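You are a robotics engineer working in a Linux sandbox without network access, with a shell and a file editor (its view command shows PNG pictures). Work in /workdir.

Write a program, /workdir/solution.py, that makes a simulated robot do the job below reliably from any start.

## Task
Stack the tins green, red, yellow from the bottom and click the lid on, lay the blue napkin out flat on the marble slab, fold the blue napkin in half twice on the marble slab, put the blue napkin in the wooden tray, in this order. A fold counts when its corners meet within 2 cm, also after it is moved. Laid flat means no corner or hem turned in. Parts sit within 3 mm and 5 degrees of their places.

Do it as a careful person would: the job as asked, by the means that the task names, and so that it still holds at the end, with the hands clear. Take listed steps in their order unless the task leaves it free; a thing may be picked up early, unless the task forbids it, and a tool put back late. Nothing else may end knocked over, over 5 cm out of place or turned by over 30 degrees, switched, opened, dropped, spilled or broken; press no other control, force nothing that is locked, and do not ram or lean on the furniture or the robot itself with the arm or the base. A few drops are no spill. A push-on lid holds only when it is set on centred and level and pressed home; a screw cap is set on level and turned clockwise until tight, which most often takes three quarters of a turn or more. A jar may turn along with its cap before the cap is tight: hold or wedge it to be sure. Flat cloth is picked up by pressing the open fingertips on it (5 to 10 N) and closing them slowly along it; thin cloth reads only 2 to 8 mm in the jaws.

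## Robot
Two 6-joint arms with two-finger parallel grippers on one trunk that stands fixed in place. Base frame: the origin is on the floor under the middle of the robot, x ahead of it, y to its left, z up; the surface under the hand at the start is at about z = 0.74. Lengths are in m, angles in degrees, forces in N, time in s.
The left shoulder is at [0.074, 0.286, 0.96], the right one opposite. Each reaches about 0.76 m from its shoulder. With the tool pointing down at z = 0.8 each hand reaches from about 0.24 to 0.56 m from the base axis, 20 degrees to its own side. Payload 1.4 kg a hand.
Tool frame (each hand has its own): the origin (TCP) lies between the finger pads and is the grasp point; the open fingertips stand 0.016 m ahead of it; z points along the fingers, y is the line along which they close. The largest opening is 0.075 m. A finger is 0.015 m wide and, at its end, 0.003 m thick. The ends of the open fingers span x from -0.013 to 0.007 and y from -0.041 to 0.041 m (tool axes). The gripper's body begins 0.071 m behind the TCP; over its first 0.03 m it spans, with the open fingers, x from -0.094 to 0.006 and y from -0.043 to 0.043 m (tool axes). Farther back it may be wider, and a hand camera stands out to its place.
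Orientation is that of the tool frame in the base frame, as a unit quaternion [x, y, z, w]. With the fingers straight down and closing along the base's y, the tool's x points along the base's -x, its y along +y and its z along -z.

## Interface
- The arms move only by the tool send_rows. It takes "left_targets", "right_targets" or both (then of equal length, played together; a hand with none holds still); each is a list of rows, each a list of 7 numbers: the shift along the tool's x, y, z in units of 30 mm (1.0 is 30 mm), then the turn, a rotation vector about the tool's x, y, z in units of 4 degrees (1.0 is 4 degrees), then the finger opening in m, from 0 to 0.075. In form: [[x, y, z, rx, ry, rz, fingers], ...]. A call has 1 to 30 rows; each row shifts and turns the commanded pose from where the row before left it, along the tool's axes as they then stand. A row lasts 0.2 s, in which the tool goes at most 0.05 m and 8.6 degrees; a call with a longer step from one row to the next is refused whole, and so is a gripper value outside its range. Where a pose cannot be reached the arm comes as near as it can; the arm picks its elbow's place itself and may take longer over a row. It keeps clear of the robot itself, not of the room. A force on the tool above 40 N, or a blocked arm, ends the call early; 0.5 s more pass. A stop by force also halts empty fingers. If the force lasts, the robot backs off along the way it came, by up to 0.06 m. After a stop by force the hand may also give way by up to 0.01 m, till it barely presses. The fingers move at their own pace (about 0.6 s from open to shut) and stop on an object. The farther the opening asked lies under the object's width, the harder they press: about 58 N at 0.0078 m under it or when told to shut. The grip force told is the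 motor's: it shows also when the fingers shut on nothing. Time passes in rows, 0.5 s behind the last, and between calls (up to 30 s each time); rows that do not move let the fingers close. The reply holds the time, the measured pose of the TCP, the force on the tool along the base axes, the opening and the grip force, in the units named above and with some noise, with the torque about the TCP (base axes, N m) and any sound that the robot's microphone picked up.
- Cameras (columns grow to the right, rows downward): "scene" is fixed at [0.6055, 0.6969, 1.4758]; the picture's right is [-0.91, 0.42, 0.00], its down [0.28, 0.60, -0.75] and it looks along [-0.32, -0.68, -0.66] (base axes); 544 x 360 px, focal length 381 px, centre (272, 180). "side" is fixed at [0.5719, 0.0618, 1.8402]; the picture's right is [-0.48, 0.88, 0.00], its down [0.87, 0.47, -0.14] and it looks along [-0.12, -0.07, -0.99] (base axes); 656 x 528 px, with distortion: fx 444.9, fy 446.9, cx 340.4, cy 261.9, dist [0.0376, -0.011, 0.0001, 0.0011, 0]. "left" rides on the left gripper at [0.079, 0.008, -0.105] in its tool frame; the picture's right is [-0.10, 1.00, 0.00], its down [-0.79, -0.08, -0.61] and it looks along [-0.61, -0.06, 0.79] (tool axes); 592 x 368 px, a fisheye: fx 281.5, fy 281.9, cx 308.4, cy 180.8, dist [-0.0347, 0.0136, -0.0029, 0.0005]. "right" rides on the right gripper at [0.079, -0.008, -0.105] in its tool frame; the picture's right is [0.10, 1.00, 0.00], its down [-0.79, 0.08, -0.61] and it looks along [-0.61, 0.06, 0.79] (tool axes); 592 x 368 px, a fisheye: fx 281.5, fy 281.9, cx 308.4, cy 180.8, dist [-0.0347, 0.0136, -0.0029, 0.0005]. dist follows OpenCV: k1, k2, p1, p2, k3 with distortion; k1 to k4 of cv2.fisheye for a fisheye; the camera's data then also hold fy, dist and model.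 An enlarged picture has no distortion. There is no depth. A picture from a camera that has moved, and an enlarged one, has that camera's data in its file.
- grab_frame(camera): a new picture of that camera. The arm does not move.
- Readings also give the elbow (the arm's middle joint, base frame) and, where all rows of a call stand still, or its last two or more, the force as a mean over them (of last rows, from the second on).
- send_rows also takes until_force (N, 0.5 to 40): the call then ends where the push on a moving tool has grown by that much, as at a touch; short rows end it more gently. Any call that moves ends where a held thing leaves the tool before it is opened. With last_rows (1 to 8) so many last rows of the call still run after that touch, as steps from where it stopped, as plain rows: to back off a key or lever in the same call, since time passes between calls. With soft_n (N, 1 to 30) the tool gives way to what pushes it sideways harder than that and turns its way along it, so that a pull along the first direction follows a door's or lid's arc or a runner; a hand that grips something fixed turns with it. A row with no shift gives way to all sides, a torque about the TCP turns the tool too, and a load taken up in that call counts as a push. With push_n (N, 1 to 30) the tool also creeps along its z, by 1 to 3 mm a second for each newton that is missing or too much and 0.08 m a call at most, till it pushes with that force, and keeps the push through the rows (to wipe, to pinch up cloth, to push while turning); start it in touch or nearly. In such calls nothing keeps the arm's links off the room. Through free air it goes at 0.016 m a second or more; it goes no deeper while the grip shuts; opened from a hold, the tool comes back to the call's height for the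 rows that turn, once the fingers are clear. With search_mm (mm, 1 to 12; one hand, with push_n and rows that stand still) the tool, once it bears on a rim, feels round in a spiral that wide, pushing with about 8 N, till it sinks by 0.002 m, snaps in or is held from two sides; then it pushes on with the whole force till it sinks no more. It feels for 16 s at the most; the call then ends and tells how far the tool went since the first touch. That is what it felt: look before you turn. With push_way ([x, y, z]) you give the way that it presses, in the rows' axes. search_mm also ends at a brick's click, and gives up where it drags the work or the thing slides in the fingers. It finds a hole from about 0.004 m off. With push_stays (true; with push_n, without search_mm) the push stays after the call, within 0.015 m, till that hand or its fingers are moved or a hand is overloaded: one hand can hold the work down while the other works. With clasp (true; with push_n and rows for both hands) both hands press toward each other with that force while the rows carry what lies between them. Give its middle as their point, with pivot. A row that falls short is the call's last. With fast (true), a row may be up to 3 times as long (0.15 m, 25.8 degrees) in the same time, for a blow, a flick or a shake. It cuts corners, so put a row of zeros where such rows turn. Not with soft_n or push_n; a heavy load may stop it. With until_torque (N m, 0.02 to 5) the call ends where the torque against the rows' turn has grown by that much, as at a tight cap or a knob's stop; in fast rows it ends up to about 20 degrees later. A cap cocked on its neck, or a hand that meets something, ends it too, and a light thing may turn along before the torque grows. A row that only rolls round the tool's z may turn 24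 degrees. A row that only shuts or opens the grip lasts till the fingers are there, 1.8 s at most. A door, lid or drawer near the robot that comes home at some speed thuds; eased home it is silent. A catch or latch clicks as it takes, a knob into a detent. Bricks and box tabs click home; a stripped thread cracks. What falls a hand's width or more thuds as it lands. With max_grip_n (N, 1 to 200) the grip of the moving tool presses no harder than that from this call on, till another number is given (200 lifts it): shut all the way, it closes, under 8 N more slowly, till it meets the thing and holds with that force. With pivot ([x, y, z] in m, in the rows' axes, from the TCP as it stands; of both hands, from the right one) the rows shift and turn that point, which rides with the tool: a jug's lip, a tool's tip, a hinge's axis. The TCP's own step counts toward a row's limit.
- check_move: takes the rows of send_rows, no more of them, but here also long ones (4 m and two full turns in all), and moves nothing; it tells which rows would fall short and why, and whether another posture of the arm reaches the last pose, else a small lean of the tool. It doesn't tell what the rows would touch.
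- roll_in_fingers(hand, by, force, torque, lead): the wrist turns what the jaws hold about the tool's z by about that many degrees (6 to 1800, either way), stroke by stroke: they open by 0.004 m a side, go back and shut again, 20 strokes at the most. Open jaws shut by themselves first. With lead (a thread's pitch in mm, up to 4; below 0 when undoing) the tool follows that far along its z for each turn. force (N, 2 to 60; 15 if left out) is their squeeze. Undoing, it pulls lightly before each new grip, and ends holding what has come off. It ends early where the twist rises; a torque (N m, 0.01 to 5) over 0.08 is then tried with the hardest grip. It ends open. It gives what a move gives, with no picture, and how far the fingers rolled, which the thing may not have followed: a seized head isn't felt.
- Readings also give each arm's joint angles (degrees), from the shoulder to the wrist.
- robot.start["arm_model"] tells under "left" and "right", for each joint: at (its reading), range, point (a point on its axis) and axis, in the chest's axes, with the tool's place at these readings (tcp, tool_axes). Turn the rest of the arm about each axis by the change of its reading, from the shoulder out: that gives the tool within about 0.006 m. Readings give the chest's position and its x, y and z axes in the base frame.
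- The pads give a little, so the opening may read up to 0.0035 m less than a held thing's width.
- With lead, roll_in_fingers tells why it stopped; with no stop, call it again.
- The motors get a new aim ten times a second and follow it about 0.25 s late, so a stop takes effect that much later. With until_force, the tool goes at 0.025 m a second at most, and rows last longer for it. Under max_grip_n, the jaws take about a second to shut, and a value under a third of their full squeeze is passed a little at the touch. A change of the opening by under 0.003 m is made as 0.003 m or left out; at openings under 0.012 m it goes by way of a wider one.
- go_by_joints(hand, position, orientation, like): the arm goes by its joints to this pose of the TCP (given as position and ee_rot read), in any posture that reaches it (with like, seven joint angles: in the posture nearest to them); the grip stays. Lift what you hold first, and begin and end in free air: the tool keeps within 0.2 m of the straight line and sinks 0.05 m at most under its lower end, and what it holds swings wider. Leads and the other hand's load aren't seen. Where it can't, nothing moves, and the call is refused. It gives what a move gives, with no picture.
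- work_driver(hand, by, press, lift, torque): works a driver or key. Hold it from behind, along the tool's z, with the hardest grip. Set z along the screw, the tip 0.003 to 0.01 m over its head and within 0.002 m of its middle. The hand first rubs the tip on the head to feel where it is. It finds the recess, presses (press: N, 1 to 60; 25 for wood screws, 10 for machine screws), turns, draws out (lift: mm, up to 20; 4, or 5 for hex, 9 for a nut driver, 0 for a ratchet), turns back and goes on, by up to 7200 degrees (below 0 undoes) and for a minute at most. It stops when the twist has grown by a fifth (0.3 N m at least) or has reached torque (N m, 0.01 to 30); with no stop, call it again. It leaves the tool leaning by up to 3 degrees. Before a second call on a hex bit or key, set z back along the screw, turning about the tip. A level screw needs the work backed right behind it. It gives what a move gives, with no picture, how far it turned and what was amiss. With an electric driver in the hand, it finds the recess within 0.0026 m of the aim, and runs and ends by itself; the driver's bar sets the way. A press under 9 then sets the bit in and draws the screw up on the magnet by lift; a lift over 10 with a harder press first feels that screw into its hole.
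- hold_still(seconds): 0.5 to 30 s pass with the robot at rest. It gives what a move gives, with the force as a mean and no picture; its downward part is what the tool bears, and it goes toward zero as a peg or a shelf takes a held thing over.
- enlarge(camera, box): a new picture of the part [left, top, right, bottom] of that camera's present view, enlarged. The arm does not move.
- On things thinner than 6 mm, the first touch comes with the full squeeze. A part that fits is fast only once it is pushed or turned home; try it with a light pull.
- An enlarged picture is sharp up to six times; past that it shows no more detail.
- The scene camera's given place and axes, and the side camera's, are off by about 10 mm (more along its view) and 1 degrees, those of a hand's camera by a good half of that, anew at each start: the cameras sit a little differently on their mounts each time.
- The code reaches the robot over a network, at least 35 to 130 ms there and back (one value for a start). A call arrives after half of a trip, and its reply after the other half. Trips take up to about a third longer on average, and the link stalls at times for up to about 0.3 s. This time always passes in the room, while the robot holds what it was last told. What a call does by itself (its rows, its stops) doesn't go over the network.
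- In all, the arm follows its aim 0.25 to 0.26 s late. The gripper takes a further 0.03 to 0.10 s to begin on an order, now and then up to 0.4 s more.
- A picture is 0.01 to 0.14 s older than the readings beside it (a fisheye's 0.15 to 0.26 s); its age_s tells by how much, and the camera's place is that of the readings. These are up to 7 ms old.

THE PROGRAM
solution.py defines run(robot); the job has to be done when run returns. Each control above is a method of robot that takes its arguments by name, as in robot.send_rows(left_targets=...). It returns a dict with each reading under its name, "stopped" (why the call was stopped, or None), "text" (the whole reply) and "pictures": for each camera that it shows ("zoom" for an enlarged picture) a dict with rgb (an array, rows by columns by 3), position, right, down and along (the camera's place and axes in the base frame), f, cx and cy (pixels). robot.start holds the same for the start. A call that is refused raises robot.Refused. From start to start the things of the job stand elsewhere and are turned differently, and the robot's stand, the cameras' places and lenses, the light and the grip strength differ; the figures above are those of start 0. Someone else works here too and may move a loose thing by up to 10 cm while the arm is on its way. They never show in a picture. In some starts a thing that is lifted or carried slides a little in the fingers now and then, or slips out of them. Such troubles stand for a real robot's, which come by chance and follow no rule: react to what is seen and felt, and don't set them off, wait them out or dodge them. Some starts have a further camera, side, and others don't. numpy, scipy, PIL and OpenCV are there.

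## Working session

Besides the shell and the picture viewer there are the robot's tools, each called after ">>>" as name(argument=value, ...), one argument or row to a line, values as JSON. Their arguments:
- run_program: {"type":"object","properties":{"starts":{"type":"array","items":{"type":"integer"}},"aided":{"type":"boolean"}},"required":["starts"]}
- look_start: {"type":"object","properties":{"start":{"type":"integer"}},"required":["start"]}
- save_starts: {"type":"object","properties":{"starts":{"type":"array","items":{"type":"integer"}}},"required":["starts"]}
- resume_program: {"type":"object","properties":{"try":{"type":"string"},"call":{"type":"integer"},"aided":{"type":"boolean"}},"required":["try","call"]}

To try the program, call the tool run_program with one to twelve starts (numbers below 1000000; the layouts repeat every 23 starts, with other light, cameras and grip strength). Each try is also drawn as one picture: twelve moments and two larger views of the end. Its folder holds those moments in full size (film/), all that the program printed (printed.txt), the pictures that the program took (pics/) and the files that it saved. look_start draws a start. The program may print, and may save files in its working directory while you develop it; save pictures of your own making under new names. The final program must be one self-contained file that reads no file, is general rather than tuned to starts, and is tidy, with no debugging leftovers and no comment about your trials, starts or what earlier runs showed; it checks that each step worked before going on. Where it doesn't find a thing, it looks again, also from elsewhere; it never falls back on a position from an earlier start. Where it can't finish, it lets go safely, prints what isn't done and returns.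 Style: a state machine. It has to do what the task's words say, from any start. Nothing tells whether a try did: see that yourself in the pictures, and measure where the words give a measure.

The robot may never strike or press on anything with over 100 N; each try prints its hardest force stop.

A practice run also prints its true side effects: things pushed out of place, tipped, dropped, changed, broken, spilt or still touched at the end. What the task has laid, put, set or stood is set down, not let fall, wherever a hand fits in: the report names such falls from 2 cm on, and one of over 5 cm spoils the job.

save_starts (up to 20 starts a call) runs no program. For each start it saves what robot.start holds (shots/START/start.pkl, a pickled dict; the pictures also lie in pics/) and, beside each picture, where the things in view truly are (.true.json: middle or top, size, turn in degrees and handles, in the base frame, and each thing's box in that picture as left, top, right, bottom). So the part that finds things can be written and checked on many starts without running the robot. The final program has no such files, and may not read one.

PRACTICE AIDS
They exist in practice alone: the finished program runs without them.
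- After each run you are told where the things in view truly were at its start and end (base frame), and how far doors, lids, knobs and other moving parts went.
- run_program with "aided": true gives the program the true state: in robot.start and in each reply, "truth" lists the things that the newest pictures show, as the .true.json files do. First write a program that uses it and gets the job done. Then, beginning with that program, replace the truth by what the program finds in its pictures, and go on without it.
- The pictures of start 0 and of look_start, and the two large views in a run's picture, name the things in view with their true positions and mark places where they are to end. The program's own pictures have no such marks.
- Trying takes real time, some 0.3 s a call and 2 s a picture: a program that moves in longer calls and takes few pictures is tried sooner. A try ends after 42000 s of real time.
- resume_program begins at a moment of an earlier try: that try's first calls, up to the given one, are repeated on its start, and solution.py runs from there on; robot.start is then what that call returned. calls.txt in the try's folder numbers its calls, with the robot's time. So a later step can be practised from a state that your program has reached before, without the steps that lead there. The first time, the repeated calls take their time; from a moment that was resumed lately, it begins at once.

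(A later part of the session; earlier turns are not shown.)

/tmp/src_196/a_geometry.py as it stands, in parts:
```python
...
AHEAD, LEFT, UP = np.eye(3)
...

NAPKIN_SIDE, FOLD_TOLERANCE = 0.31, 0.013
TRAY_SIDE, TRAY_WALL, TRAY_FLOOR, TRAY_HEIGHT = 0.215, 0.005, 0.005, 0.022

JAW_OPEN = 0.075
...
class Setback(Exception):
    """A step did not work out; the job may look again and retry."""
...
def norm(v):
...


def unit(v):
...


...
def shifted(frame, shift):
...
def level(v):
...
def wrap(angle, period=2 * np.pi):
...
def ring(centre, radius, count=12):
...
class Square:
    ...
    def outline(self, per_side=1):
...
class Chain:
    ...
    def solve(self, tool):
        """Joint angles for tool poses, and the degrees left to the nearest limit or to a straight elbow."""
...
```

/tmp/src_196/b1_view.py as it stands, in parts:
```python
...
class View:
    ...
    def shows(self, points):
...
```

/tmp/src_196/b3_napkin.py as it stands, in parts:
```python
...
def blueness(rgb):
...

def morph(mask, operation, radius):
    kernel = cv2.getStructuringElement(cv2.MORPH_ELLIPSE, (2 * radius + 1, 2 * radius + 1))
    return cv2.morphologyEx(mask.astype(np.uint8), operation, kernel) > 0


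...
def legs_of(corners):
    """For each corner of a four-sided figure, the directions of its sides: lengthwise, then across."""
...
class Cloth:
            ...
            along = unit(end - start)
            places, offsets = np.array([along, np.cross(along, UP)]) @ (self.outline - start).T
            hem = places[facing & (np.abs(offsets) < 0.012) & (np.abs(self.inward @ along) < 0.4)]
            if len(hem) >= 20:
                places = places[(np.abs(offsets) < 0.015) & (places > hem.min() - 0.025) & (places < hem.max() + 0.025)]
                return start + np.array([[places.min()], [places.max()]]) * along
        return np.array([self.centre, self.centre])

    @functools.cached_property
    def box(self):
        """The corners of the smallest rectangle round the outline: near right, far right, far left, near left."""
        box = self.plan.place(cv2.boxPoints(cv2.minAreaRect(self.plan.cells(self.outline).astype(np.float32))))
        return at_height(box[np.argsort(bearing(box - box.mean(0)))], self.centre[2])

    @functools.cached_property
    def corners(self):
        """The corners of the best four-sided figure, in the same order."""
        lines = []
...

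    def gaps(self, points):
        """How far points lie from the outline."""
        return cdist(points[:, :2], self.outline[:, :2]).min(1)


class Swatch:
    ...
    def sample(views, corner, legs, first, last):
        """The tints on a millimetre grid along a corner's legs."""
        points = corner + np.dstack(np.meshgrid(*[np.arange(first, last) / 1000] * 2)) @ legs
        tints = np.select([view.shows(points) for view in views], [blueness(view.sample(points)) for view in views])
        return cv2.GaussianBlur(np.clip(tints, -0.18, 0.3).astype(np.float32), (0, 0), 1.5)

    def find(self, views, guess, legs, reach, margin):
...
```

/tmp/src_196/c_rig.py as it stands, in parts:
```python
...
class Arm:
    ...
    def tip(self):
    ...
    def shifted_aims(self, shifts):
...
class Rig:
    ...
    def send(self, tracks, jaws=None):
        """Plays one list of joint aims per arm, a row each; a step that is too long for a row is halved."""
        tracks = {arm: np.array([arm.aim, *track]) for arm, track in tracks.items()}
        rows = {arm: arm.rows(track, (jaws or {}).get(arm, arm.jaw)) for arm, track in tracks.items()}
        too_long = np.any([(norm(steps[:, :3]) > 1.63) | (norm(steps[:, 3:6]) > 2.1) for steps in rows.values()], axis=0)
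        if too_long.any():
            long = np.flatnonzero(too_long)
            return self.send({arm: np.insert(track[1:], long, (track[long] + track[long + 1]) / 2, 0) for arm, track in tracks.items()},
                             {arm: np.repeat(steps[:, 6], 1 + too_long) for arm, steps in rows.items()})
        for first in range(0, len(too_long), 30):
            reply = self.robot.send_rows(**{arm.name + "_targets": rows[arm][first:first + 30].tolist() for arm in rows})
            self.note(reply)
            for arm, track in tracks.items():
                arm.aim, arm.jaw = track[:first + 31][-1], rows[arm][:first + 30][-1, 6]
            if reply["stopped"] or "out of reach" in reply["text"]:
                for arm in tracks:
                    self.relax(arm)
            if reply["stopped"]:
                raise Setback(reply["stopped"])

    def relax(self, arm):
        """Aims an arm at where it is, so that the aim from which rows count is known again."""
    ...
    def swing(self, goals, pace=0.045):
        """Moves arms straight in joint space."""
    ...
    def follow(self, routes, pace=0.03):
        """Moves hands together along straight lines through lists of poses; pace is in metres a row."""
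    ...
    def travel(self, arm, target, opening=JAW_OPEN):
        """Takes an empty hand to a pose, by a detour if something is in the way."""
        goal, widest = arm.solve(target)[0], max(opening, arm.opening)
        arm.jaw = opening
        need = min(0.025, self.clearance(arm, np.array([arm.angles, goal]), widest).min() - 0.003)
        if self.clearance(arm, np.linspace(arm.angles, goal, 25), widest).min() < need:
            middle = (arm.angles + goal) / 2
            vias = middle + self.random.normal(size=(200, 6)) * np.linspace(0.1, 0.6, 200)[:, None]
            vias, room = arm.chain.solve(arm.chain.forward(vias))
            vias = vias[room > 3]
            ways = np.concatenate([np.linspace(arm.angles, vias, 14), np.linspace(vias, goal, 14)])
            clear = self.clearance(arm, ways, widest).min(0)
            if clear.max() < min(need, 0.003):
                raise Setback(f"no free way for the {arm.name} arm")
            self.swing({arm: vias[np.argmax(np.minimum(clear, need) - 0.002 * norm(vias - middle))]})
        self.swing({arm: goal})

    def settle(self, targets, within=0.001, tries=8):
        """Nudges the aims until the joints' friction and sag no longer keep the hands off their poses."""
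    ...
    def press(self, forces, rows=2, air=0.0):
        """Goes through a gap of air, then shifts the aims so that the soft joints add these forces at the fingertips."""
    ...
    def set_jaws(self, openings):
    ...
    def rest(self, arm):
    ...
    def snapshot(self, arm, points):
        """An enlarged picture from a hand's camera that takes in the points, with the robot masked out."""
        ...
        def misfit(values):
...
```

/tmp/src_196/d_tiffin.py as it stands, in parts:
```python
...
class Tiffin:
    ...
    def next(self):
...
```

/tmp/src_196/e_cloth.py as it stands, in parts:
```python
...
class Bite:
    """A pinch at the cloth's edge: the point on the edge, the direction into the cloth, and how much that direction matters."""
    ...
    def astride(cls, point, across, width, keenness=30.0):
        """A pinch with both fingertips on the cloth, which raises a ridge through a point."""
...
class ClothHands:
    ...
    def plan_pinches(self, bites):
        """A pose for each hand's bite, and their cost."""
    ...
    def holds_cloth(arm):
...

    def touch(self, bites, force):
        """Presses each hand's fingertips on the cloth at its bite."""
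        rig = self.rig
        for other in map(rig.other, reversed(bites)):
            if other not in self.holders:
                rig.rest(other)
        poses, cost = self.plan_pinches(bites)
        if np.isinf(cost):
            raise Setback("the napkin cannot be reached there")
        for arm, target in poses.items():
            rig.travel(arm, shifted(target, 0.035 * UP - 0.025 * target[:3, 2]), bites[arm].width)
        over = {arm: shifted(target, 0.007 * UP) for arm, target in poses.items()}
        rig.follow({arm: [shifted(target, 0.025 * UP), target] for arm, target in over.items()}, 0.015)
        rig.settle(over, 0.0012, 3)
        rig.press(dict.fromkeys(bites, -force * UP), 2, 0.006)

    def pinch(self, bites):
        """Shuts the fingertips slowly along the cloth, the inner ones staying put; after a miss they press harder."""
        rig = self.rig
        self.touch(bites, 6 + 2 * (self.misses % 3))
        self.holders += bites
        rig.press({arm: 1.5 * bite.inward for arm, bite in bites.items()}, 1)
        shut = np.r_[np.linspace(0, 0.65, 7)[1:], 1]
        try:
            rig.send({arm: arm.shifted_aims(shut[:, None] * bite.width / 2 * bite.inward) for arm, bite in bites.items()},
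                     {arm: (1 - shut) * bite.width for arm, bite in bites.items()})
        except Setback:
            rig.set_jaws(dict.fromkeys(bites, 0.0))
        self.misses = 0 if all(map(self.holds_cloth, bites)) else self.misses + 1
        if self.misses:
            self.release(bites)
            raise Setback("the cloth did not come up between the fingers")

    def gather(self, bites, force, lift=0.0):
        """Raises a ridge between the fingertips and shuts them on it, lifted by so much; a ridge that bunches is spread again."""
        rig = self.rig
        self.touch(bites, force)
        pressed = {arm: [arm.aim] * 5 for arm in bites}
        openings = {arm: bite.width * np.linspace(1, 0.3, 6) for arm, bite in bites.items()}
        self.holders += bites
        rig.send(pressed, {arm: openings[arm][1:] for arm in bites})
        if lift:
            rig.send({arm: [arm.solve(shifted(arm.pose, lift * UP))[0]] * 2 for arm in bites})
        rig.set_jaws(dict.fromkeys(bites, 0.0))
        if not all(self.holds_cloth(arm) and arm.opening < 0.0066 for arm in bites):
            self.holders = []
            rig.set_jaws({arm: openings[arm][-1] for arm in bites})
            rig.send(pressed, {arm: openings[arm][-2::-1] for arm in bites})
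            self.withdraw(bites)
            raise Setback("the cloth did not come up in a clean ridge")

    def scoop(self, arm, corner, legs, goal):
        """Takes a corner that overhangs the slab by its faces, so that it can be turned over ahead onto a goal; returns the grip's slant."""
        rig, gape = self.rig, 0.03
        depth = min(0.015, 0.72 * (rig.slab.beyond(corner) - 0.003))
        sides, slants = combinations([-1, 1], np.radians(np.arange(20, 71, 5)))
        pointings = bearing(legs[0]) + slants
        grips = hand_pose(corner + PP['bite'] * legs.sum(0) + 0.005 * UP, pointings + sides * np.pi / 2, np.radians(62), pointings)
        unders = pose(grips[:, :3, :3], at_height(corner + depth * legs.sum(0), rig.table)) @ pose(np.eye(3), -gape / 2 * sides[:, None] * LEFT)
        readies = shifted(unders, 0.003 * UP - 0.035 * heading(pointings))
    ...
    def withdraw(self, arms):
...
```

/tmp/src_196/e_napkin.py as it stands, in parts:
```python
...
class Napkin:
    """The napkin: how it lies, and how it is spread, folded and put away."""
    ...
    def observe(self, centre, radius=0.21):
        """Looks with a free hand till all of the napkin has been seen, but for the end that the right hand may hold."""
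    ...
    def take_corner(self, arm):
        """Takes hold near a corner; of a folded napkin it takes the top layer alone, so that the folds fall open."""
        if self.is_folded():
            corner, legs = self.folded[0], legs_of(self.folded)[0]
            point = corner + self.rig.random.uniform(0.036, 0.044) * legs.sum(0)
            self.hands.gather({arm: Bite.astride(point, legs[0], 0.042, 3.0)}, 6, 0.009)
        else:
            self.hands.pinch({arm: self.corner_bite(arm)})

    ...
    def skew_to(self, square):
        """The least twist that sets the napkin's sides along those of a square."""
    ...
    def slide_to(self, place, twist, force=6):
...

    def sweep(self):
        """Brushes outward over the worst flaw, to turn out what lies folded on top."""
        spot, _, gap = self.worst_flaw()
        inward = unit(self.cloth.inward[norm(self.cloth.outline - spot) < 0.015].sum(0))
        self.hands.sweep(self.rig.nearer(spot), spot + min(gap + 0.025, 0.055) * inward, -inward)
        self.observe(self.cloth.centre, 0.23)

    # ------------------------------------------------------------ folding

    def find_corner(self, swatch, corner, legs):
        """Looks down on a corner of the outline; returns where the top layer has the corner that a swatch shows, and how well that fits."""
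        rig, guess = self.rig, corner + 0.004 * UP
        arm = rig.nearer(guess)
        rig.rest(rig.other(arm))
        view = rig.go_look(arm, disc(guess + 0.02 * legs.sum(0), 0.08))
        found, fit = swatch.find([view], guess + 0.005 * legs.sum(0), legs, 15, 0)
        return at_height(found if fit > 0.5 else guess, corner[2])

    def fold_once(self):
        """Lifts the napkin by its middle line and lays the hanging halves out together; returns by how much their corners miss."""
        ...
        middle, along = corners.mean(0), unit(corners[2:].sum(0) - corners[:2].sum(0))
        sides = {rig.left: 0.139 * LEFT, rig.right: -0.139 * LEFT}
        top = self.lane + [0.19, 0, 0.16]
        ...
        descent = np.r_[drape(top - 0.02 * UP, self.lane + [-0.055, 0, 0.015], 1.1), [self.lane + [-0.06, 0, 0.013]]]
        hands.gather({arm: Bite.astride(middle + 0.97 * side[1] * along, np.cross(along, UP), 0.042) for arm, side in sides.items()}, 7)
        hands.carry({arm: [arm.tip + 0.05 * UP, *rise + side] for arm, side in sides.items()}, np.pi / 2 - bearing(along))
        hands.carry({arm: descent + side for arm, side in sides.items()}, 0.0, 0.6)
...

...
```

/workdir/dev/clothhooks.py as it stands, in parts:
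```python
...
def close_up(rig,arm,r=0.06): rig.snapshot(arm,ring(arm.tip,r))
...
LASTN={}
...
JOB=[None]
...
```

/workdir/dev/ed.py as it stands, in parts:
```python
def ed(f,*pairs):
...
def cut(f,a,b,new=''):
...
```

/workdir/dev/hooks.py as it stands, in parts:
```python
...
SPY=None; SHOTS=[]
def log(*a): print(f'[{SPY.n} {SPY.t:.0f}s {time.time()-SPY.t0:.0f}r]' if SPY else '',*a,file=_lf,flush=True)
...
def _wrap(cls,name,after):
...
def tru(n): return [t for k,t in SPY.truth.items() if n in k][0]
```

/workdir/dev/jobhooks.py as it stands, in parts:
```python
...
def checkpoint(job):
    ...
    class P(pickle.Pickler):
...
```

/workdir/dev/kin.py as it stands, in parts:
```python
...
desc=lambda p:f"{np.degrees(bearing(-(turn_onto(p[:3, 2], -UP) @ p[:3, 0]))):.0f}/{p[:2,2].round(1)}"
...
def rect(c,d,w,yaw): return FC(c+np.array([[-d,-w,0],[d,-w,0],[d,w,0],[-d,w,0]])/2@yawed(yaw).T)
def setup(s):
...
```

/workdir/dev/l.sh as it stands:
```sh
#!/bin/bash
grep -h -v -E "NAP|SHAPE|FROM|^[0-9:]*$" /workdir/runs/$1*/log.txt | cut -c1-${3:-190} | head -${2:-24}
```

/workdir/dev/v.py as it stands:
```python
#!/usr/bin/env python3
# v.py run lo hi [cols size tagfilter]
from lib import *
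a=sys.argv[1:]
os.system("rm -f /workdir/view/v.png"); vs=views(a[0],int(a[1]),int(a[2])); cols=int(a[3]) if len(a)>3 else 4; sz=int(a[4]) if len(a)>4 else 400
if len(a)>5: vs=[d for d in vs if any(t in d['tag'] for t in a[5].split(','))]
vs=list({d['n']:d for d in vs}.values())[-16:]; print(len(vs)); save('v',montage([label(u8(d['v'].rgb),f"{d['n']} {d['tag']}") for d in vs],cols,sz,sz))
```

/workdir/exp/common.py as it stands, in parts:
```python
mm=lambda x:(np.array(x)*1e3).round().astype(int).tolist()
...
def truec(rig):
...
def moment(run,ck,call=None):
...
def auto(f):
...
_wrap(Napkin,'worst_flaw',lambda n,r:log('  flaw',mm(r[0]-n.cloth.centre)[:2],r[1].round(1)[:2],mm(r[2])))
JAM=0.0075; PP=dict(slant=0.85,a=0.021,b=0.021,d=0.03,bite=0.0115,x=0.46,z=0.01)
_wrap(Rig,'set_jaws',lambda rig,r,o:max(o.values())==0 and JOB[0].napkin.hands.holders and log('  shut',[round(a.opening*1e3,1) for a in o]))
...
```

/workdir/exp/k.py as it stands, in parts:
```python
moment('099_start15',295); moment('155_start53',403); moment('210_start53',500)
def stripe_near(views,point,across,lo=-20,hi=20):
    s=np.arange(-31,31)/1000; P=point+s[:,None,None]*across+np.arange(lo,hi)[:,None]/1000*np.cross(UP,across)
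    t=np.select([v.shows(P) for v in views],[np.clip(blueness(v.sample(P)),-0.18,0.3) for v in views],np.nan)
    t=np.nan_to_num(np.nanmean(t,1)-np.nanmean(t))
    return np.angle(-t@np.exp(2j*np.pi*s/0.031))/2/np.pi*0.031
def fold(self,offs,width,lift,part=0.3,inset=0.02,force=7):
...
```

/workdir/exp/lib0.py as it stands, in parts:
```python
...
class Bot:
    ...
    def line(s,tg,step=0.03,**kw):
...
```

View /workdir/view/v.png

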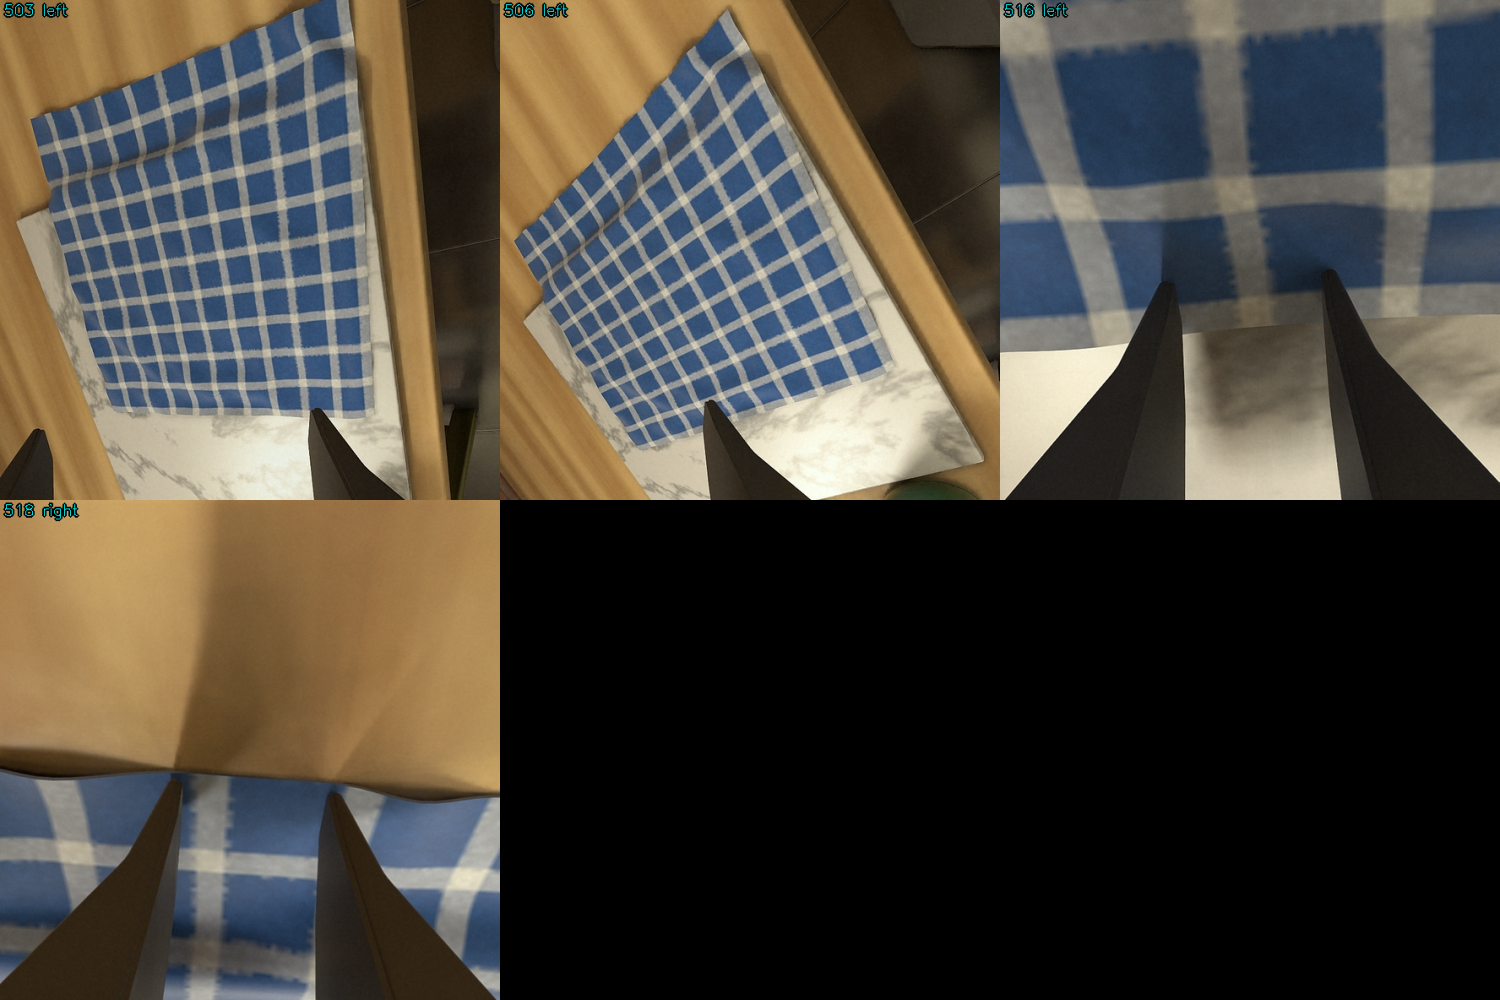

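```bash
cd /workdir/dev && cat kin.py t_lane.py lib.py | head -90; cat ../src/b1_view.py | head -90
```

```text
from lib import *
mm=lambda x:(np.array(x)*1e3).round().astype(int).tolist()
desc=lambda p:f"{np.degrees(bearing(-(turn_onto(p[:3, 2], -UP) @ p[:3, 0]))):.0f}/{p[:2,2].round(1)}"
import lib
for k in 'log close_up checkpoint fixed relc'.split(): setattr(lib,k,lambda *a,**k:None)
lib.PP=dict(slant=0.85,a=0.021,b=0.021,d=0.03,bite=0.0115,x=0.46,z=0.013); lib.mm=mm; lib.truec=lambda r:np.zeros((4,3)); lib.JOB=[None]
def _send(rig,tracks,jaws=None):
    for a,t in tracks.items():
        a.aim=a.angles=np.array(t[-1]); a.jaw=np.ravel((jaws or {}).get(a,a.jaw))[-1]; a.opening=max(a.jaw,0.002)
Rig.send=_send
class FC:
    def __init__(s,c): s.corners=s.box=c; s.centre=c.mean(0); s.share=norm(c[1]-c[0])*norm(c[2]-c[1])/0.31**2
def rect(c,d,w,yaw): return FC(c+np.array([[-d,-w,0],[d,-w,0],[d,w,0],[-d,w,0]])/2@yawed(yaw).T)
def setup(s):
    rig,T=fake(s); n=Napkin(rig); t=T.get('wooden tray',dict(centre=rig.slab.centre+[0.1,0.32,0],yaw=0)); rig.tray=Square(at_height(t['centre'],0.762),np.radians(wrap(t['yaw'] if 'yaw' in t else t['turn'],90)),TRAY_SIDE)
    for a in rig.arms: a.angles=a.aim=a.solve(rig.rest_pose(a))[0]
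    n.observe=lambda *a:None; n.find_corner=lambda *a:0; n.swatches=[0]*4
    return rig,n,n.hands
from lib import *
import time
for s in map(int,sys.argv[1:]):
    rig,T=fake(s); n=Napkin(rig); h=n.hands
    for a in rig.arms: a.angles=a.aim=a.solve(rig.rest_pose(a))[0]
    sl=rig.slab.centre; sides={rig.left:0.139*LEFT,rig.right:-0.139*LEFT}
    poses,pc=h.plan_pinches({a:Bite.astride(sl+0.97*sd,AHEAD,0.042) for a,sd in sides.items()})
    d=lambda p:f"{np.degrees(bearing(-(turn_onto(p[:3, 2], -UP) @ p[:3, 0]))):.0f}/{p[:3,2].round(1)}"
    print(s,sl[:2],'pinch',round(pc,1),[d(p) for p in poses.values()])
    for dx,lean in ((n.lane[0]-sl[0],0.5),(n.lane[0]-sl[0]+0.03,0.5)):
        lane=sl+dx*AHEAD
        if not 0.3<lane[0]<0.47: continue
        top=lane+[0.19,0,0.16]; rise=np.array([at_height(0.6*sl+0.4*top,top[2]-0.01),top]); de=drape(top-0.02*UP,lane+[-0.06,0,0.015],1.1)
        r,c1=h.plan_carry(poses,{a:[poses[a][:3,3]+0.05*UP,*rise+sd] for a,sd in sides.items()})
        r2,c2=h.plan_carry({a:q[-1] for a,q in r.items()},{a:de+sd for a,sd in sides.items()},0,lean)
        wr=[int(np.degrees(np.abs(np.arcsin(q[:,1,1])).max())) for q in r2.values()]
        strip=lane+np.array([[-1,-2,0],[1,-2,0],[1,2,0],[-1,2,0]])*NAPKIN_SIDE/4
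        f2=[round(n.plan_second_fold(a,strip)[0],1) for a in rig.arms]
        print('   lane',round(lane[0],3),'rise',round(c1,2),'down',round(c2,2),'wring',wr,[q[-1,:3,2].round(1) for q in r2.values()],'fold2',f2,flush=True)
import sys,glob,pickle,os
sys.path.insert(0,'/workdir/dev')
from mont import *
for _f in sorted(glob.glob('/workdir/src/*.py')): exec(compile(open(_f).read(),_f,'exec'))
np.set_printoptions(precision=4, suppress=True, linewidth=180)
def lv(f):
    d=pickle.load(open(f,'rb')); v=View.__new__(View); v.__dict__=d['view']; v.rgb=v.rgb.astype(np.float32); d['v']=v; v.__dict__.setdefault('glare',225)
    if 'slab' in d: d['slab']=Square(**d['slab'])
    return d
def rundir(r): return sorted(glob.glob(f'/workdir/runs/{r}')+glob.glob(f'/workdir/runs/{r}_*'))[0]
def views(r,lo=0,hi=99999): return [lv(f) for f in sorted(glob.glob(rundir(r)+'/v/*.pkl')) if lo<=int(os.path.basename(f)[:4])<=hi]
def u8(a): return np.ascontiguousarray(np.clip(a,0,255).astype(np.uint8))
def ck(run,n=None):
    class U(pickle.Unpickler):
        def persistent_load(s,name): return globals()[name]
    fs=sorted(glob.glob(rundir(run)+'/ck/*.pkl'))
    return U(open(fs[-1] if n is None else f'{rundir(run)}/ck/{n:04d}.pkl','rb')).load()
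import json
def things(s): 
    T={}
    for f in glob.glob(f'/workdir/shots/{s}/pics/*.true.json'): T.update({t['name']:t for t in json.load(open(f))['things']})
    return T
class FakeRobot:
    def __init__(s,n): s.start=load(n)
def fake(n):
    rig=Rig(FakeRobot(n)); T=things(n); rig.slab=Square(np.array(T['marble slab']['top']),0.0,SLAB_SIDE)
    g=np.array(T['green tiffin tin']['centre']); rig.posts['lid']=(at_height(g,0.871),0.045); rig.posts['knob']=(at_height(g,0.888),0.013)
    return rig,T


# ---------------------------------------------------------------- pictures

class View:
    """A picture with its lens and the pose from which it was taken."""

    def __init__(self, picture, balance=(1, 1, 1)):
        self.rgb = np.asarray(picture["rgb"] * np.asarray(balance), np.float32)
        self.glare = 240 * balance[0]
        self.size = np.array(self.rgb.shape[1::-1])
        self.focal = np.array([picture["f"], picture.get("fy", picture["f"])])
        self.centre = np.array([picture["cx"], picture["cy"]]) - 0.5
        self.fisheye = [*picture["dist"][::-1], 1] if picture.get("model") == "fisheye" else None
        axes = np.c_[picture["right"], picture["down"], picture["along"]]
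        self.frame = pose(turn(rotvec_of(axes)), picture["position"])
        self.free = np.ones(self.rgb.shape[:2], np.uint8)

    @property
    def eye(self):
        return self.frame[:3, 3]

    def pixels(self, local):
        if self.fisheye is None:
            return local[..., :2] / np.maximum(local[..., 2:], 1e-3) * self.focal + self.centre
        angle = np.arctan2(norm(local[..., :2]), local[..., 2])
        bent = angle * np.polyval(self.fisheye, angle ** 2)
        return unit(local[..., :2]) * bent[..., None] * self.focal + self.centre

    def project(self, points):
        return self.pixels(apply(inverse(self.frame), points))

    def rays(self, pixels):
        """Directions in the camera's axes."""
        plane = (np.asarray(pixels, float) - self.centre) / self.focal
        if self.fisheye is None:
            return unit(at_height(plane, 1.0))
        angles = np.linspace(0, 1.5, 400)
        angle = np.interp(norm(plane), angles * np.polyval(self.fisheye, angles ** 2), angles)
        return at_height(unit(plane) * np.sin(angle)[..., None], np.cos(angle))

    def read(self, pixels, image=None):
        image = self.rgb if image is None else image
        places = np.clip(pixels, -9, 3e4).astype(np.float32).reshape(-1, pixels.shape[-2], 2)
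        return cv2.remap(image, places, None, cv2.INTER_LINEAR).reshape(pixels.shape[:-1] + image.shape[2:])

    def sample(self, points, image=None):
        return self.read(self.project(points), image)

    def shows(self, points):
        return self.sample(points, self.free) > 0

    def cover(self, points):
        """Marks what lies behind the convex body with these corners as hidden."""
        local = apply(inverse(self.frame), points)
        local = local[local[:, 2] > 0.01]
        if len(local) > 2:
            cv2.fillConvexPoly(self.free, cv2.convexHull(self.pixels(local).round().astype(np.int32)), 0)


class Plan:
    """A square grid on a level plane, for looking at pictures from above."""

    def __init__(self, centre, reach, cell):
        self.cell = cell
        self.origin = np.asarray(centre) - [reach, reach, 0]
        count = int(round(2 * reach / cell)) + 1
        self.points = self.place(np.dstack(np.meshgrid(np.arange(count), np.arange(count))))

    def place(self, cells):
        return self.origin + level(np.asarray(cells) * self.cell)

    def cells(self, points):
        return (points - self.origin)[..., :2] / self.cell

    def best(self, score):
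        return self.points[np.unravel_index(np.argmax(score), score.shape)]


def peak_offset(before, peak, after):
    """Where the parabola through three samples has its top, from the middle one."""
    return 0.5 * (before - after) / np.minimum(before - 2 * peak + after, -1e-9)


# ---------------------------------------------------------------- the slab and the fingertips

def looks_like_marble(rgb):
    red, green, blue = np.moveaxis(rgb, -1, 0)
    return (blue > 0.64 * red) & (blue < 1.1 * red) & (green > 105) & (green > 0.8 * red)
```

```bash
cd /workdir/dev && cat > t_iron.py <<'E'
from kin import *
for s in map(int,sys.argv[1:]):
    rig,n,h=setup(s); sl=rig.slab.centre; print(s,sl[:2],'stack',rig.posts['lid'][0][:2])
    mat=sl+np.clip(level([0.42,0,0]-sl),-0.022,0.022)
    for name,c in(('mat',mat),('board',np.r_[max(0.42,mat[0]),min(mat[1],0.18),sl[2]])):
        if name=='board' and norm(c-mat)<0.003: continue
        co=rect(c,0.305,0.305,0).corners; P=co+0.013*legs_of(co).sum(1); r=[]
        for ir,il in((0,3),(1,2),(0,2),(1,3)):
            out=unit(P[il]-P[ir]); r.append(round(h.plan_pinches({rig.right:Bite.astride(P[ir],-out,0.0,0.3),rig.left:Bite.astride(P[il],out,0.0,0.3)})[1],1))
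        po,pc=h.plan_pinches({rig.left:Bite.astride(c+0.147*LEFT,AHEAD,0.028),rig.right:Bite.astride(c-0.147*LEFT,AHEAD,0.028)})
        print('   ',name,c[:2].round(3),'near far 02 13',np.array(r),'gather',round(pc,1),[desc(p) for p in po.values()])
E
python3 t_iron.py 0 1 4 5 8 7 9 10 12 15 11 13 16 17 18 2 3 6 14 19 20 21 22
```

```text
0 [ 0.46 -0.06] stack [0.337 0.206]
    mat [ 0.438 -0.038] near far 02 13 [0.2 0.3 0.2 0.7] gather 0.1 ['-90/[0. 0.]', '90/[0. 0.]']
1 [ 0.41 -0.01] stack [0.3  0.24]
    mat [0.42 0.  ] near far 02 13 [0.3 0.2 0.1 0.8] gather 0.1 ['-90/[0. 0.]', '90/[0. 0.]']
4 [0.36 0.14] stack [0.297 0.412]
    mat [0.382 0.118] near far 02 13 [0.8 0.1 0.3 0.3] gather 0.1 ['-90/[0. 0.]', '90/[0. 0.]']
    board [0.42  0.118] near far 02 13 [0.1 0.2 0.1 0.2] gather 0.1 ['-90/[0. 0.]', '90/[0. 0.]']
5 [0.41 0.19] stack [0.27  0.437]
    mat [0.42  0.168] near far 02 13 [0.1 0.3 0.1 0.4] gather 0.1 ['-90/[0. 0.]', '90/[0. 0.]']
8 [0.41 0.19] stack [0.241 0.425]
    mat [0.42  0.168] near far 02 13 [0.1 0.3 0.1 0.4] gather 0.1 ['-90/[0. 0.]', '90/[0. 0.]']
7 [0.46 0.29] stack [0.336 0.523]
    mat [0.438 0.268] near far 02 13 [0.1 inf 0.1 inf] gather 0.4 ['-90/[0. 0.]', '90/[0.  0.5]']
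    board [0.438 0.18 ] near far 02 13 [0.  0.8 0.1 0.8] gather 0.1 ['90/[0. 0.]', '90/[0.  0.1]']
9 [ 0.36 -0.06] stack [0.247 0.169]
    mat [ 0.382 -0.038] near far 02 13 [2.6 0.1 0.2 1.9] gather 0.0 ['-90/[0. 0.]', '90/[0. 0.]']
    board [ 0.42  -0.038] near far 02 13 [1.4 0.1 0.1 1.5] gather 0.1 ['-90/[0. 0.]', '90/[0. 0.]']
10 [0.41 0.29] stack [0.289 0.556]
    mat [0.42  0.268] near far 02 13 [0.1 1.4 0.1 1.3] gather 0.2 ['90/[0. 0.]', '90/[-0.   0.4]']
    board [0.42 0.18] near far 02 13 [0.2 0.4 0.1 0.3] gather 0.1 ['90/[0. 0.]', '90/[0.  0.1]']
12 [0.41 0.29] stack [0.26  0.551]
    mat [0.42  0.268] near far 02 13 [0.1 1.4 0.1 1.2] gather 0.2 ['90/[0. 0.]', '90/[0.  0.4]']
    board [0.42 0.18] near far 02 13 [0.2 0.4 0.1 0.3] gather 0.1 ['90/[0. 0.]', '90/[0.  0.1]']
15 [0.41 0.29] stack [0.295 0.54 ]
    mat [0.42  0.268] near far 02 13 [0.1 1.4 0.1 1.4] gather 0.2 ['90/[0. 0.]', '90/[0.  0.4]']
    board [0.42 0.18] near far 02 13 [0.2 0.4 0.1 0.3] gather 0.1 ['90/[0. 0.]', '90/[0.  0.1]']
11 [0.36 0.24] stack [0.204 0.473]
    mat [0.382 0.218] near far 02 13 [0.8 0.3 0.3 0.7] gather 0.1 ['90/[0. 0.]', '90/[-0.   0.1]']
    board [0.42 0.18] near far 02 13 [0.2 0.4 0.1 0.3] gather 0.1 ['90/[0. 0.]', '90/[0.  0.1]']
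13 [0.46 0.04] stack [0.344 0.324]
    mat [0.438 0.018] near far 02 13 [0.  0.2 0.1 0.1] gather 0.1 ['-90/[0. 0.]', '90/[0. 0.]']
16 [ 0.51 -0.01] stack [0.371 0.25 ]
    mat [0.488 0.   ] near far 02 13 [0.1 0.6 0.3 0.6] gather 0.1 ['-90/[0. 0.]', '90/[0. 0.]']
17 [ 0.51 -0.11] stack [0.399 0.152]
    mat [ 0.488 -0.088] near far 02 13 [0.2 0.6 0.4 0.6] gather 0.3 ['-90/[0. 0.]', '90/[0. 0.]']
18 [0.36 0.04] stack [0.232 0.295]
    mat [0.382 0.018] near far 02 13 [0.8 0.  0.2 0.4] gather 0.0 ['-90/[0. 0.]', '90/[0. 0.]']
    board [0.42  0.018] near far 02 13 [0.1 0.1 0.1 0.1] gather 0.1 ['-90/[0. 0.]', '90/[0. 0.]']
2 [ 0.41 -0.01] stack [0.255 0.22 ]
    mat [0.42 0.  ] near far 02 13 [1.2 0.2 0.1 1.1] gather 0.1 ['-90/[0. 0.]', '90/[0. 0.]']
3 [ 0.41 -0.01] stack [0.268 0.246]
    mat [0.42 0.  ] near far 02 13 [0.1 0.2 0.1 0.5] gather 0.1 ['-90/[0. 0.]', '90/[0. 0.]']
6 [ 0.41 -0.01] stack [0.306 0.26 ]
    mat [0.42 0.  ] near far 02 13 [0.1 0.2 0.1 0.4] gather 0.1 ['-90/[0. 0.]', '90/[0. 0.]']
14 [ 0.46 -0.06] stack [0.334 0.195]
    mat [ 0.438 -0.038] near far 02 13 [0.5 0.3 0.2 0.8] gather 0.1 ['-90/[0. 0.]', '90/[0. 0.]']
19 [0.46 0.04] stack [0.305 0.286]
    mat [0.438 0.018] near far 02 13 [0.  0.2 0.1 0.2] gather 0.1 ['-90/[0. 0.]', '90/[0. 0.]']
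20 [ 0.51 -0.01] stack [0.391 0.264]
    mat [0.488 0.   ] near far 02 13 [0.  0.6 0.3 0.5] gather 0.1 ['-90/[0. 0.]', '90/[0. 0.]']
21 [ 0.41 -0.01] stack [0.298 0.258]
    mat [0.42 0.  ] near far 02 13 [0.1 0.2 0.1 0.5] gather 0.1 ['-90/[0. 0.]', '90/[0. 0.]']
22 [ 0.41 -0.01] stack [0.283 0.256]
    mat [0.42 0.  ] near far 02 13 [0.1 0.2 0.1 0.4] gather 0.1 ['-90/[0. 0.]', '90/[0. 0.]']
```

```bash
cd /workdir && cp exp/k.py /tmp/k_iron2.py && python3 - <<'E'
import sys; sys.path.insert(0,'dev')
from ed import *
ed('src/a_geometry.py',"NAPKIN_SIDE, FOLD_TOLERANCE = 0.31, 0.013\n","NAPKIN_SIDE, FOLD_TOLERANCE = 0.31, 0.013\nCHECK_PITCH, STRIPE_WIDTH = NAPKIN_SIDE / 10, 0.008\n")
ed('src/b3_napkin.py','''def morph(mask''','''def tints(views, points, unseen=0.0):
    """The blueness at points, each from the first view that shows it."""
    found = np.select([view.shows(points) for view in views], [blueness(view.sample(points)) for view in views], unseen)
    return np.clip(found, -0.18, 0.3).astype(np.float32)


def nearest_stripe(views, point, across):
    """The shift from a point to the middle of the nearest of the stripes that lie side by side along a direction."""
    steps, between_colours = np.arange(-62, 63) / 2000, 0.09
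    strip = point + steps[:, None, None] * across + np.linspace(-0.012, 0.012, 25)[:, None] * np.cross(UP, across)
    paleness = between_colours - tints(views, strip, between_colours).mean(1)
    shifts = steps[np.abs(steps) <= CHECK_PITCH / 2]
    stripes = np.maximum(STRIPE_WIDTH - np.abs(wrap(steps - shifts[:, None], CHECK_PITCH)), 0)
    return shifts[np.argmax(stripes @ (paleness * np.hanning(len(steps))))] * across


def morph(mask''',
'''        tints = np.select([view.shows(points) for view in views], [blueness(view.sample(points)) for view in views])
        return cv2.GaussianBlur(np.clip(tints, -0.18, 0.3).astype(np.float32), (0, 0), 1.5)
''','''        return cv2.GaussianBlur(tints(views, points), (0, 0), 1.5)
''',
'''    def gaps(self, points):''','''    def tip(self, index):
        """The point of the outline that sticks out most at a corner."""
        return self.outline[np.argmin(self.outline @ legs_of(self.corners)[index].sum(0))]

    def hem_tint(self, inward):
        return np.median(tints(self.views, self.outline[self.inward @ inward > 0.9] + STRIPE_WIDTH / 2 * inward))

    def gaps(self, points):''')
cut('src/e_cloth.py','    def touch(self','    def pinch(self','''    def touch(self, bites, force, misfit=lambda arm: np.zeros(3)):
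        """Presses each hand's fingertips on the cloth at its bite, and again while misfit asks for a shift."""
        rig = self.rig
        for other in map(rig.other, reversed(bites)):
            if other not in self.holders:
                rig.rest(other)
        poses, cost = self.plan_pinches(bites)
        if np.isinf(cost):
            raise Setback("the napkin cannot be reached there")
        for arm, target in poses.items():
            rig.travel(arm, shifted(target, 0.035 * UP - 0.025 * target[:3, 2]), bites[arm].width)
        over = {arm: shifted(target, 0.007 * UP) for arm, target in poses.items()}
        rig.follow({arm: [shifted(target, 0.025 * UP), target] for arm, target in over.items()}, 0.015)
        for leeway in (0.0016, 0.0016, 0.0021, 0.0026, np.inf):
            rig.settle(over, 0.0012, 3)
            rig.press(dict.fromkeys(over, -force * UP), 2, 0.006)
            shifts = {arm: misfit(arm) for arm in over}
            over = {arm: shifted(over[arm], shift) for arm, shift in shifts.items() if norm(shift) > leeway}
            if not over:
                break
            rig.follow({arm: [shifted(arm.pose, 0.012 * UP), target] for arm, target in over.items()}, 0.015)

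''')
cut('src/e_cloth.py','    def gather(self','    def scoop(self','''    def gather(self, bites, lift=0.0):
        """Raises a ridge between the pressing fingertips and shuts them on it, lifted by so much; a ridge that bunches is spread again."""
        rig = self.rig
        pressed, shares = {arm: [arm.aim] for arm in bites}, np.linspace(1, 0.3, 5)

        def brush(share):
            with contextlib.suppress(Setback):
                rig.send(pressed, {arm: share * bite.width for arm, bite in bites.items()})

        self.holders += bites
        for share in shares[1:]:
            brush(share)
        if lift:
            rig.send({arm: [arm.solve(shifted(arm.pose, lift * UP))[0]] * 2 for arm in bites})
        rig.set_jaws(dict.fromkeys(bites, 0.0))
        if not all(self.holds_cloth(arm) and arm.opening < 0.0066 for arm in bites):
            self.holders = []
            for share in shares[::-1]:
                brush(share)
            self.withdraw(bites)
            raise Setback("the cloth did not come up in a clean ridge")

    def pull_apart(self, spots, growth):
        """Presses both hands' shut fingertips on the cloth and draws them apart till their span has grown by so much."""
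        rig = self.rig
        outward = {arm: unit(level(spot - spots[rig.other(arm)])) for arm, spot in spots.items()}
        self.touch({arm: Bite.astride(spot, outward[arm], 0.0, 0.3) for arm, spot in spots.items()}, 6)
        span = norm(rig.left.tip - rig.right.tip) + growth
        for friction, most in (0.01, 0.025), *[(0.002, 0.007)] * 3:
            lack = span - norm(rig.left.tip - rig.right.tip)
            if lack > 0.002:
                steps = np.linspace(0, min(lack / 2 + friction, most), 4)[1:, None]
                rig.send({arm: arm.shifted_aims(steps * outward[arm]) for arm in spots})
        rig.swing({arm: arm.solve(shifted(arm.pose, 0.002 * UP))[0] for arm in spots}, 0.015)
        self.withdraw(spots)

''')
ed('src/e_napkin.py','''            self.hands.gather({arm: Bite.astride(point, legs[0], 0.042, 3.0)}, 6, 0.009)
''','''            bites = {arm: Bite.astride(point, legs[0], 0.042, 3.0)}
            self.hands.touch(bites, 6)
            self.hands.gather(bites, 0.009)
''',
'''    @functools.cached_property
    def lane(self):''','''    @property
    def mat(self):
        """Where the middle of the flat napkin belongs: wholly on the slab, and as handy for both arms as that allows."""
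        centre = self.rig.slab.centre
        return centre + np.clip(level(0.42 * AHEAD - centre), -0.018, 0.018)

    @property
    def board(self):
        """The place nearest to that at which the right hand reaches the far corner too."""
        return np.minimum(self.mat, [np.inf, 0.21, np.inf])

    @property
    def lane(self):''',
'''    # ------------------------------------------------------------ folding
''','''    def slack_line(self):
        """The right and left corner of a hem that lies in waves, or else of a diagonal that is shorter than the other, if any."""
        spans = cdist(self.cloth.corners, self.cloth.corners)
        lacks = {(0, 3): NAPKIN_SIDE - spans[0, 3], (1, 2): NAPKIN_SIDE - spans[1, 2],
                 (0, 2): spans[1, 3] - spans[0, 2], (1, 3): spans[0, 2] - spans[1, 3]}
        return next((line for line, lack in lacks.items() if lack > 0.006), None)

    def smooth(self):
        """Pulls the slack line taut."""
        cloth, (right, left) = self.cloth, self.slack_line()
        spots = {arm: cloth.tip(i) + 0.013 * legs_of(cloth.corners)[i].sum(0) for arm, i in zip(self.rig.arms, (left, right))}
        taut = 1.032 * NAPKIN_SIDE * (np.sqrt(2) if left - right == 2 else 1)
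        self.hands.pull_apart(spots, taut - norm(cloth.tip(left) - cloth.tip(right)))
        self.observe(cloth.centre, 0.23)

    # ------------------------------------------------------------ folding

    def take_middle_line(self, along):
        """Pinches up both ends of the middle line. Like the pale hem, it is the edge of a stripe, by which the hands find it."""
        rig, cloth, across = self.rig, self.cloth, np.cross(along, UP)
        beside = np.sign(cloth.hem_tint(-across) - cloth.hem_tint(across)) * STRIPE_WIDTH / 2 * across
        inward = {rig.left: -along, rig.right: along}
        ends = cloth.outline[np.abs((cloth.outline - cloth.corners.mean(0)) @ across) < 0.015]
        spots = {arm: np.median(ends[(ends - cloth.centre) @ way < 0], 0) + 0.008 * way for arm, way in inward.items()}

        def shift(views, arm, point):
            return nearest_stripe(views, point + beside + 0.009 * inward[arm], across)

        bites = {arm: Bite.astride(spot + shift(cloth.views, arm, spot), across, PP['w']) for arm, spot in spots.items()}
        self.hands.touch(bites, 7, lambda arm: shift([rig.snapshot(arm, ring(arm.tip, 0.05))], arm, arm.tip))
        self.hands.gather(bites)
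''',
"""returns where the top layer has the corner that a swatch shows, and how well that fits.""","""returns where the top layer has the corner that a swatch shows.""",
'''        hands.gather({arm: Bite.astride(middle + 0.97 * side[1] * along, np.cross(along, UP), 0.042) for arm, side in sides.items()}, 7)
''','''        self.take_middle_line(along)
''',"sides = {rig.left: 0.139 * LEFT, rig.right: -0.139 * LEFT}","sides = {rig.left: 0.15 * LEFT, rig.right: -0.15 * LEFT}")
ed('src/c_rig.py','''        goal, widest = arm.solve(target)[0], max(opening, arm.opening)
''','''        self.relax(arm)
        goal, widest = arm.solve(target)[0], max(opening, arm.opening)
''')
ed('exp/common.py',"x=0.46,z=0.01)","x=0.46,z=0.01,w=0.028)")
open('exp/common.py','a').write('''_ns=nearest_stripe
def nearest_stripe(views,point,across):
    r=_ns(views,point,across); log('  stripe','left' if point[1]>JOB[0].napkin.cloth.centre[1] else 'right',round(r@across*1e3,1)); return r
def stat(n,tag):
    if 'blue napkin' not in SPY.truth: return
    rig=n.rig; c=truec(rig); c=c[cdist(n.cloth.corners,c).argmin(1)]; e=n.cloth.corners; LASTN['order']=cdist(e,truec(rig)).argmin(1)
    log('NOTE',tag,'sides',mm(norm(level(np.roll(c,-1,0)-c))),mm(norm(np.roll(e,-1,0)-e)),'diag',mm(norm(level(c[2:]-c[:2]))),mm(norm(e[2:]-e[:2])),'z',mm(c[:,2]-rig.slab.centre[2]),'top',mm(tru('blue napkin')['top_z']-0.75),'open',tru('blue napkin')['lies_open'],'share',round(n.cloth.share,3),'at',mm(e.mean(0)-rig.slab.centre)[:2],round(np.degrees(n.skew_to(rig.slab))))
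_f1=Napkin.fold_once
def _fold1(n):
    stat(n,'flat'); r=_f1(n)
    if 'blue napkin' in SPY.truth: c=truec(n.rig)[LASTN['order']]; e=n.cloth.corners; log('NOTE result left',mm(c[2]-c[3]),'right',mm(c[1]-c[0]),'top',mm(tru('blue napkin')['top_z']-0.75),'est',mm(r),'sides',mm(norm(np.roll(e,-1,0)-e)))
    return r
Napkin.fold_once=_fold1
_wrap(Napkin,'smooth',lambda n,r:stat(n,'smoothed'))
_wrap(Napkin,'take_middle_line',lambda n,r,a:[close_up(n.rig,a,0.05) for a in n.rig.arms])
''')
open('exp/k.py','w').write('''moment('099_start15',295); moment('155_start53',403); moment('210_start53',500)
def f(job,rig,n):
    n.observe(n.cloth.centre,0.23); stat(n,'seen'); n.slide_to(n.mat,n.skew_to(rig.slab)); checkpoint(job); log('CK')
    n.fold_once()
auto(f)
''')
E
dev/x.sh exp/common.py exp/k.py
```

```text
(no output)
```

>>> resume_program(
  try="210_start53",
  call=500,
  aided=true,
)

```text
start 53: the program ran to its end; ended at 924 s after 81 calls; force stops 0; side effects: none; picture: runs/212_start53/film.png
truly, at the start (base frame, m): green tiffin tin middle [0.336, 0.523, 0.763], turned 39.0 degrees; red tiffin tin middle [0.386, 0.044, 0.763], turned -122.0 degrees; yellow tiffin tin middle [0.346, 0.654, 0.763], turned -77.0 degrees; tiffin lid middle [0.442, -0.085, 0.754], turned 172.0 degrees; blue napkin middle [0.638, 0.003, 0.763], its own corners [[0.634, 0.024, 0.741], [0.712, -0.054, 0.741], [0.673, 0.046, 0.741], [0.528, 0.056, 0.742]], 17% lying open; marble slab top [0.46, 0.29, 0.75], turned -90.0 degrees; lunch tray top [0.53, 0.602, 0.745], turned -90.0 degrees; wooden tray middle [0.53, 0.602, 0.751], turned -90.0 degrees
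truly, at the end (base frame, m): green tiffin tin middle [0.337, 0.524, 0.763], turned 39.0 degrees; red tiffin tin middle [0.337, 0.525, 0.803], turned -51.0 degrees; yellow tiffin tin middle [0.337, 0.525, 0.843], turned -74.0 degrees; tiffin lid middle [0.337, 0.525, 0.874], turned -116.0 degrees; blue napkin middle [0.394, 0.287, 0.753], its own corners [[0.454, 0.444, 0.764], [0.467, 0.44, 0.76], [0.47, 0.127, 0.751], [0.468, 0.131, 0.751]], 50% lying open; marble slab top [0.46, 0.29, 0.75], turned -90.0 degrees; lunch tray top [0.53, 0.602, 0.745], turned -90.0 degrees
```

```bash
cd /workdir; dev/l.sh 212 40 | grep -v "  seen"; cd dev; python3 v.py 212_start53 515 600 4 400
```

```text
[508 830s 8r] NOTE seen sides [308, 310, 309, 310] [308, 308, 313, 314] diag [434, 440] [437, 442] z [-7, -9, 1, 1] top 8 open 0.96 share 1.023 at [-19, -95] 5
[525 851s 35r] CK
[525 851s 35r] NOTE flat sides [305, 312, 312, 312] [308, 309, 317, 318] diag [434, 443] [437, 448] z [7, 1, 1, 1] top 10 open 0.97 share 1.04 at [-18, -24] 1
[525 851s 35r]   stripe left 2.0
[525 851s 35r]   stripe right -2.0
[538 871s 57r]   stripe left -7.0
[540 872s 61r]   stripe right -4.0
[547 879s 80r]   stripe left 0.0
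[549 880s 85r]   stripe right 0.0
[554 885s 105r]   shut [2.0, 2.0]
[554 885s 105r]   drawn [('left', 2.0, [-9, -3, 1], 'yaw -90 z [ 0.   -0.02 -1.  ]'), ('right', 2.0, [-4, 3, 3], 'yaw 90 z [ 0.    0.49 -0.87]')]
[561 897s 161r]   release at [2.0, 2.0]
[577 920s 184r]   swatch top shift [1, -2] fit 0.91 true-found [[-1, 0, -3], [-3, 4, -3]]
[581 924s 188r]   swatch top shift [0, -5] fit 0.9 true-found [[-18, 7, 10], [-5, 3, 6]]
[581 924s 188r]   RESULT fold_once 11
[581 924s 188r] NOTE result left [13, -4, -4] right [2, -4, 0] top 15 est 11 sides [158, 323, 160, 321]
[581 924s 188r] END
12
```

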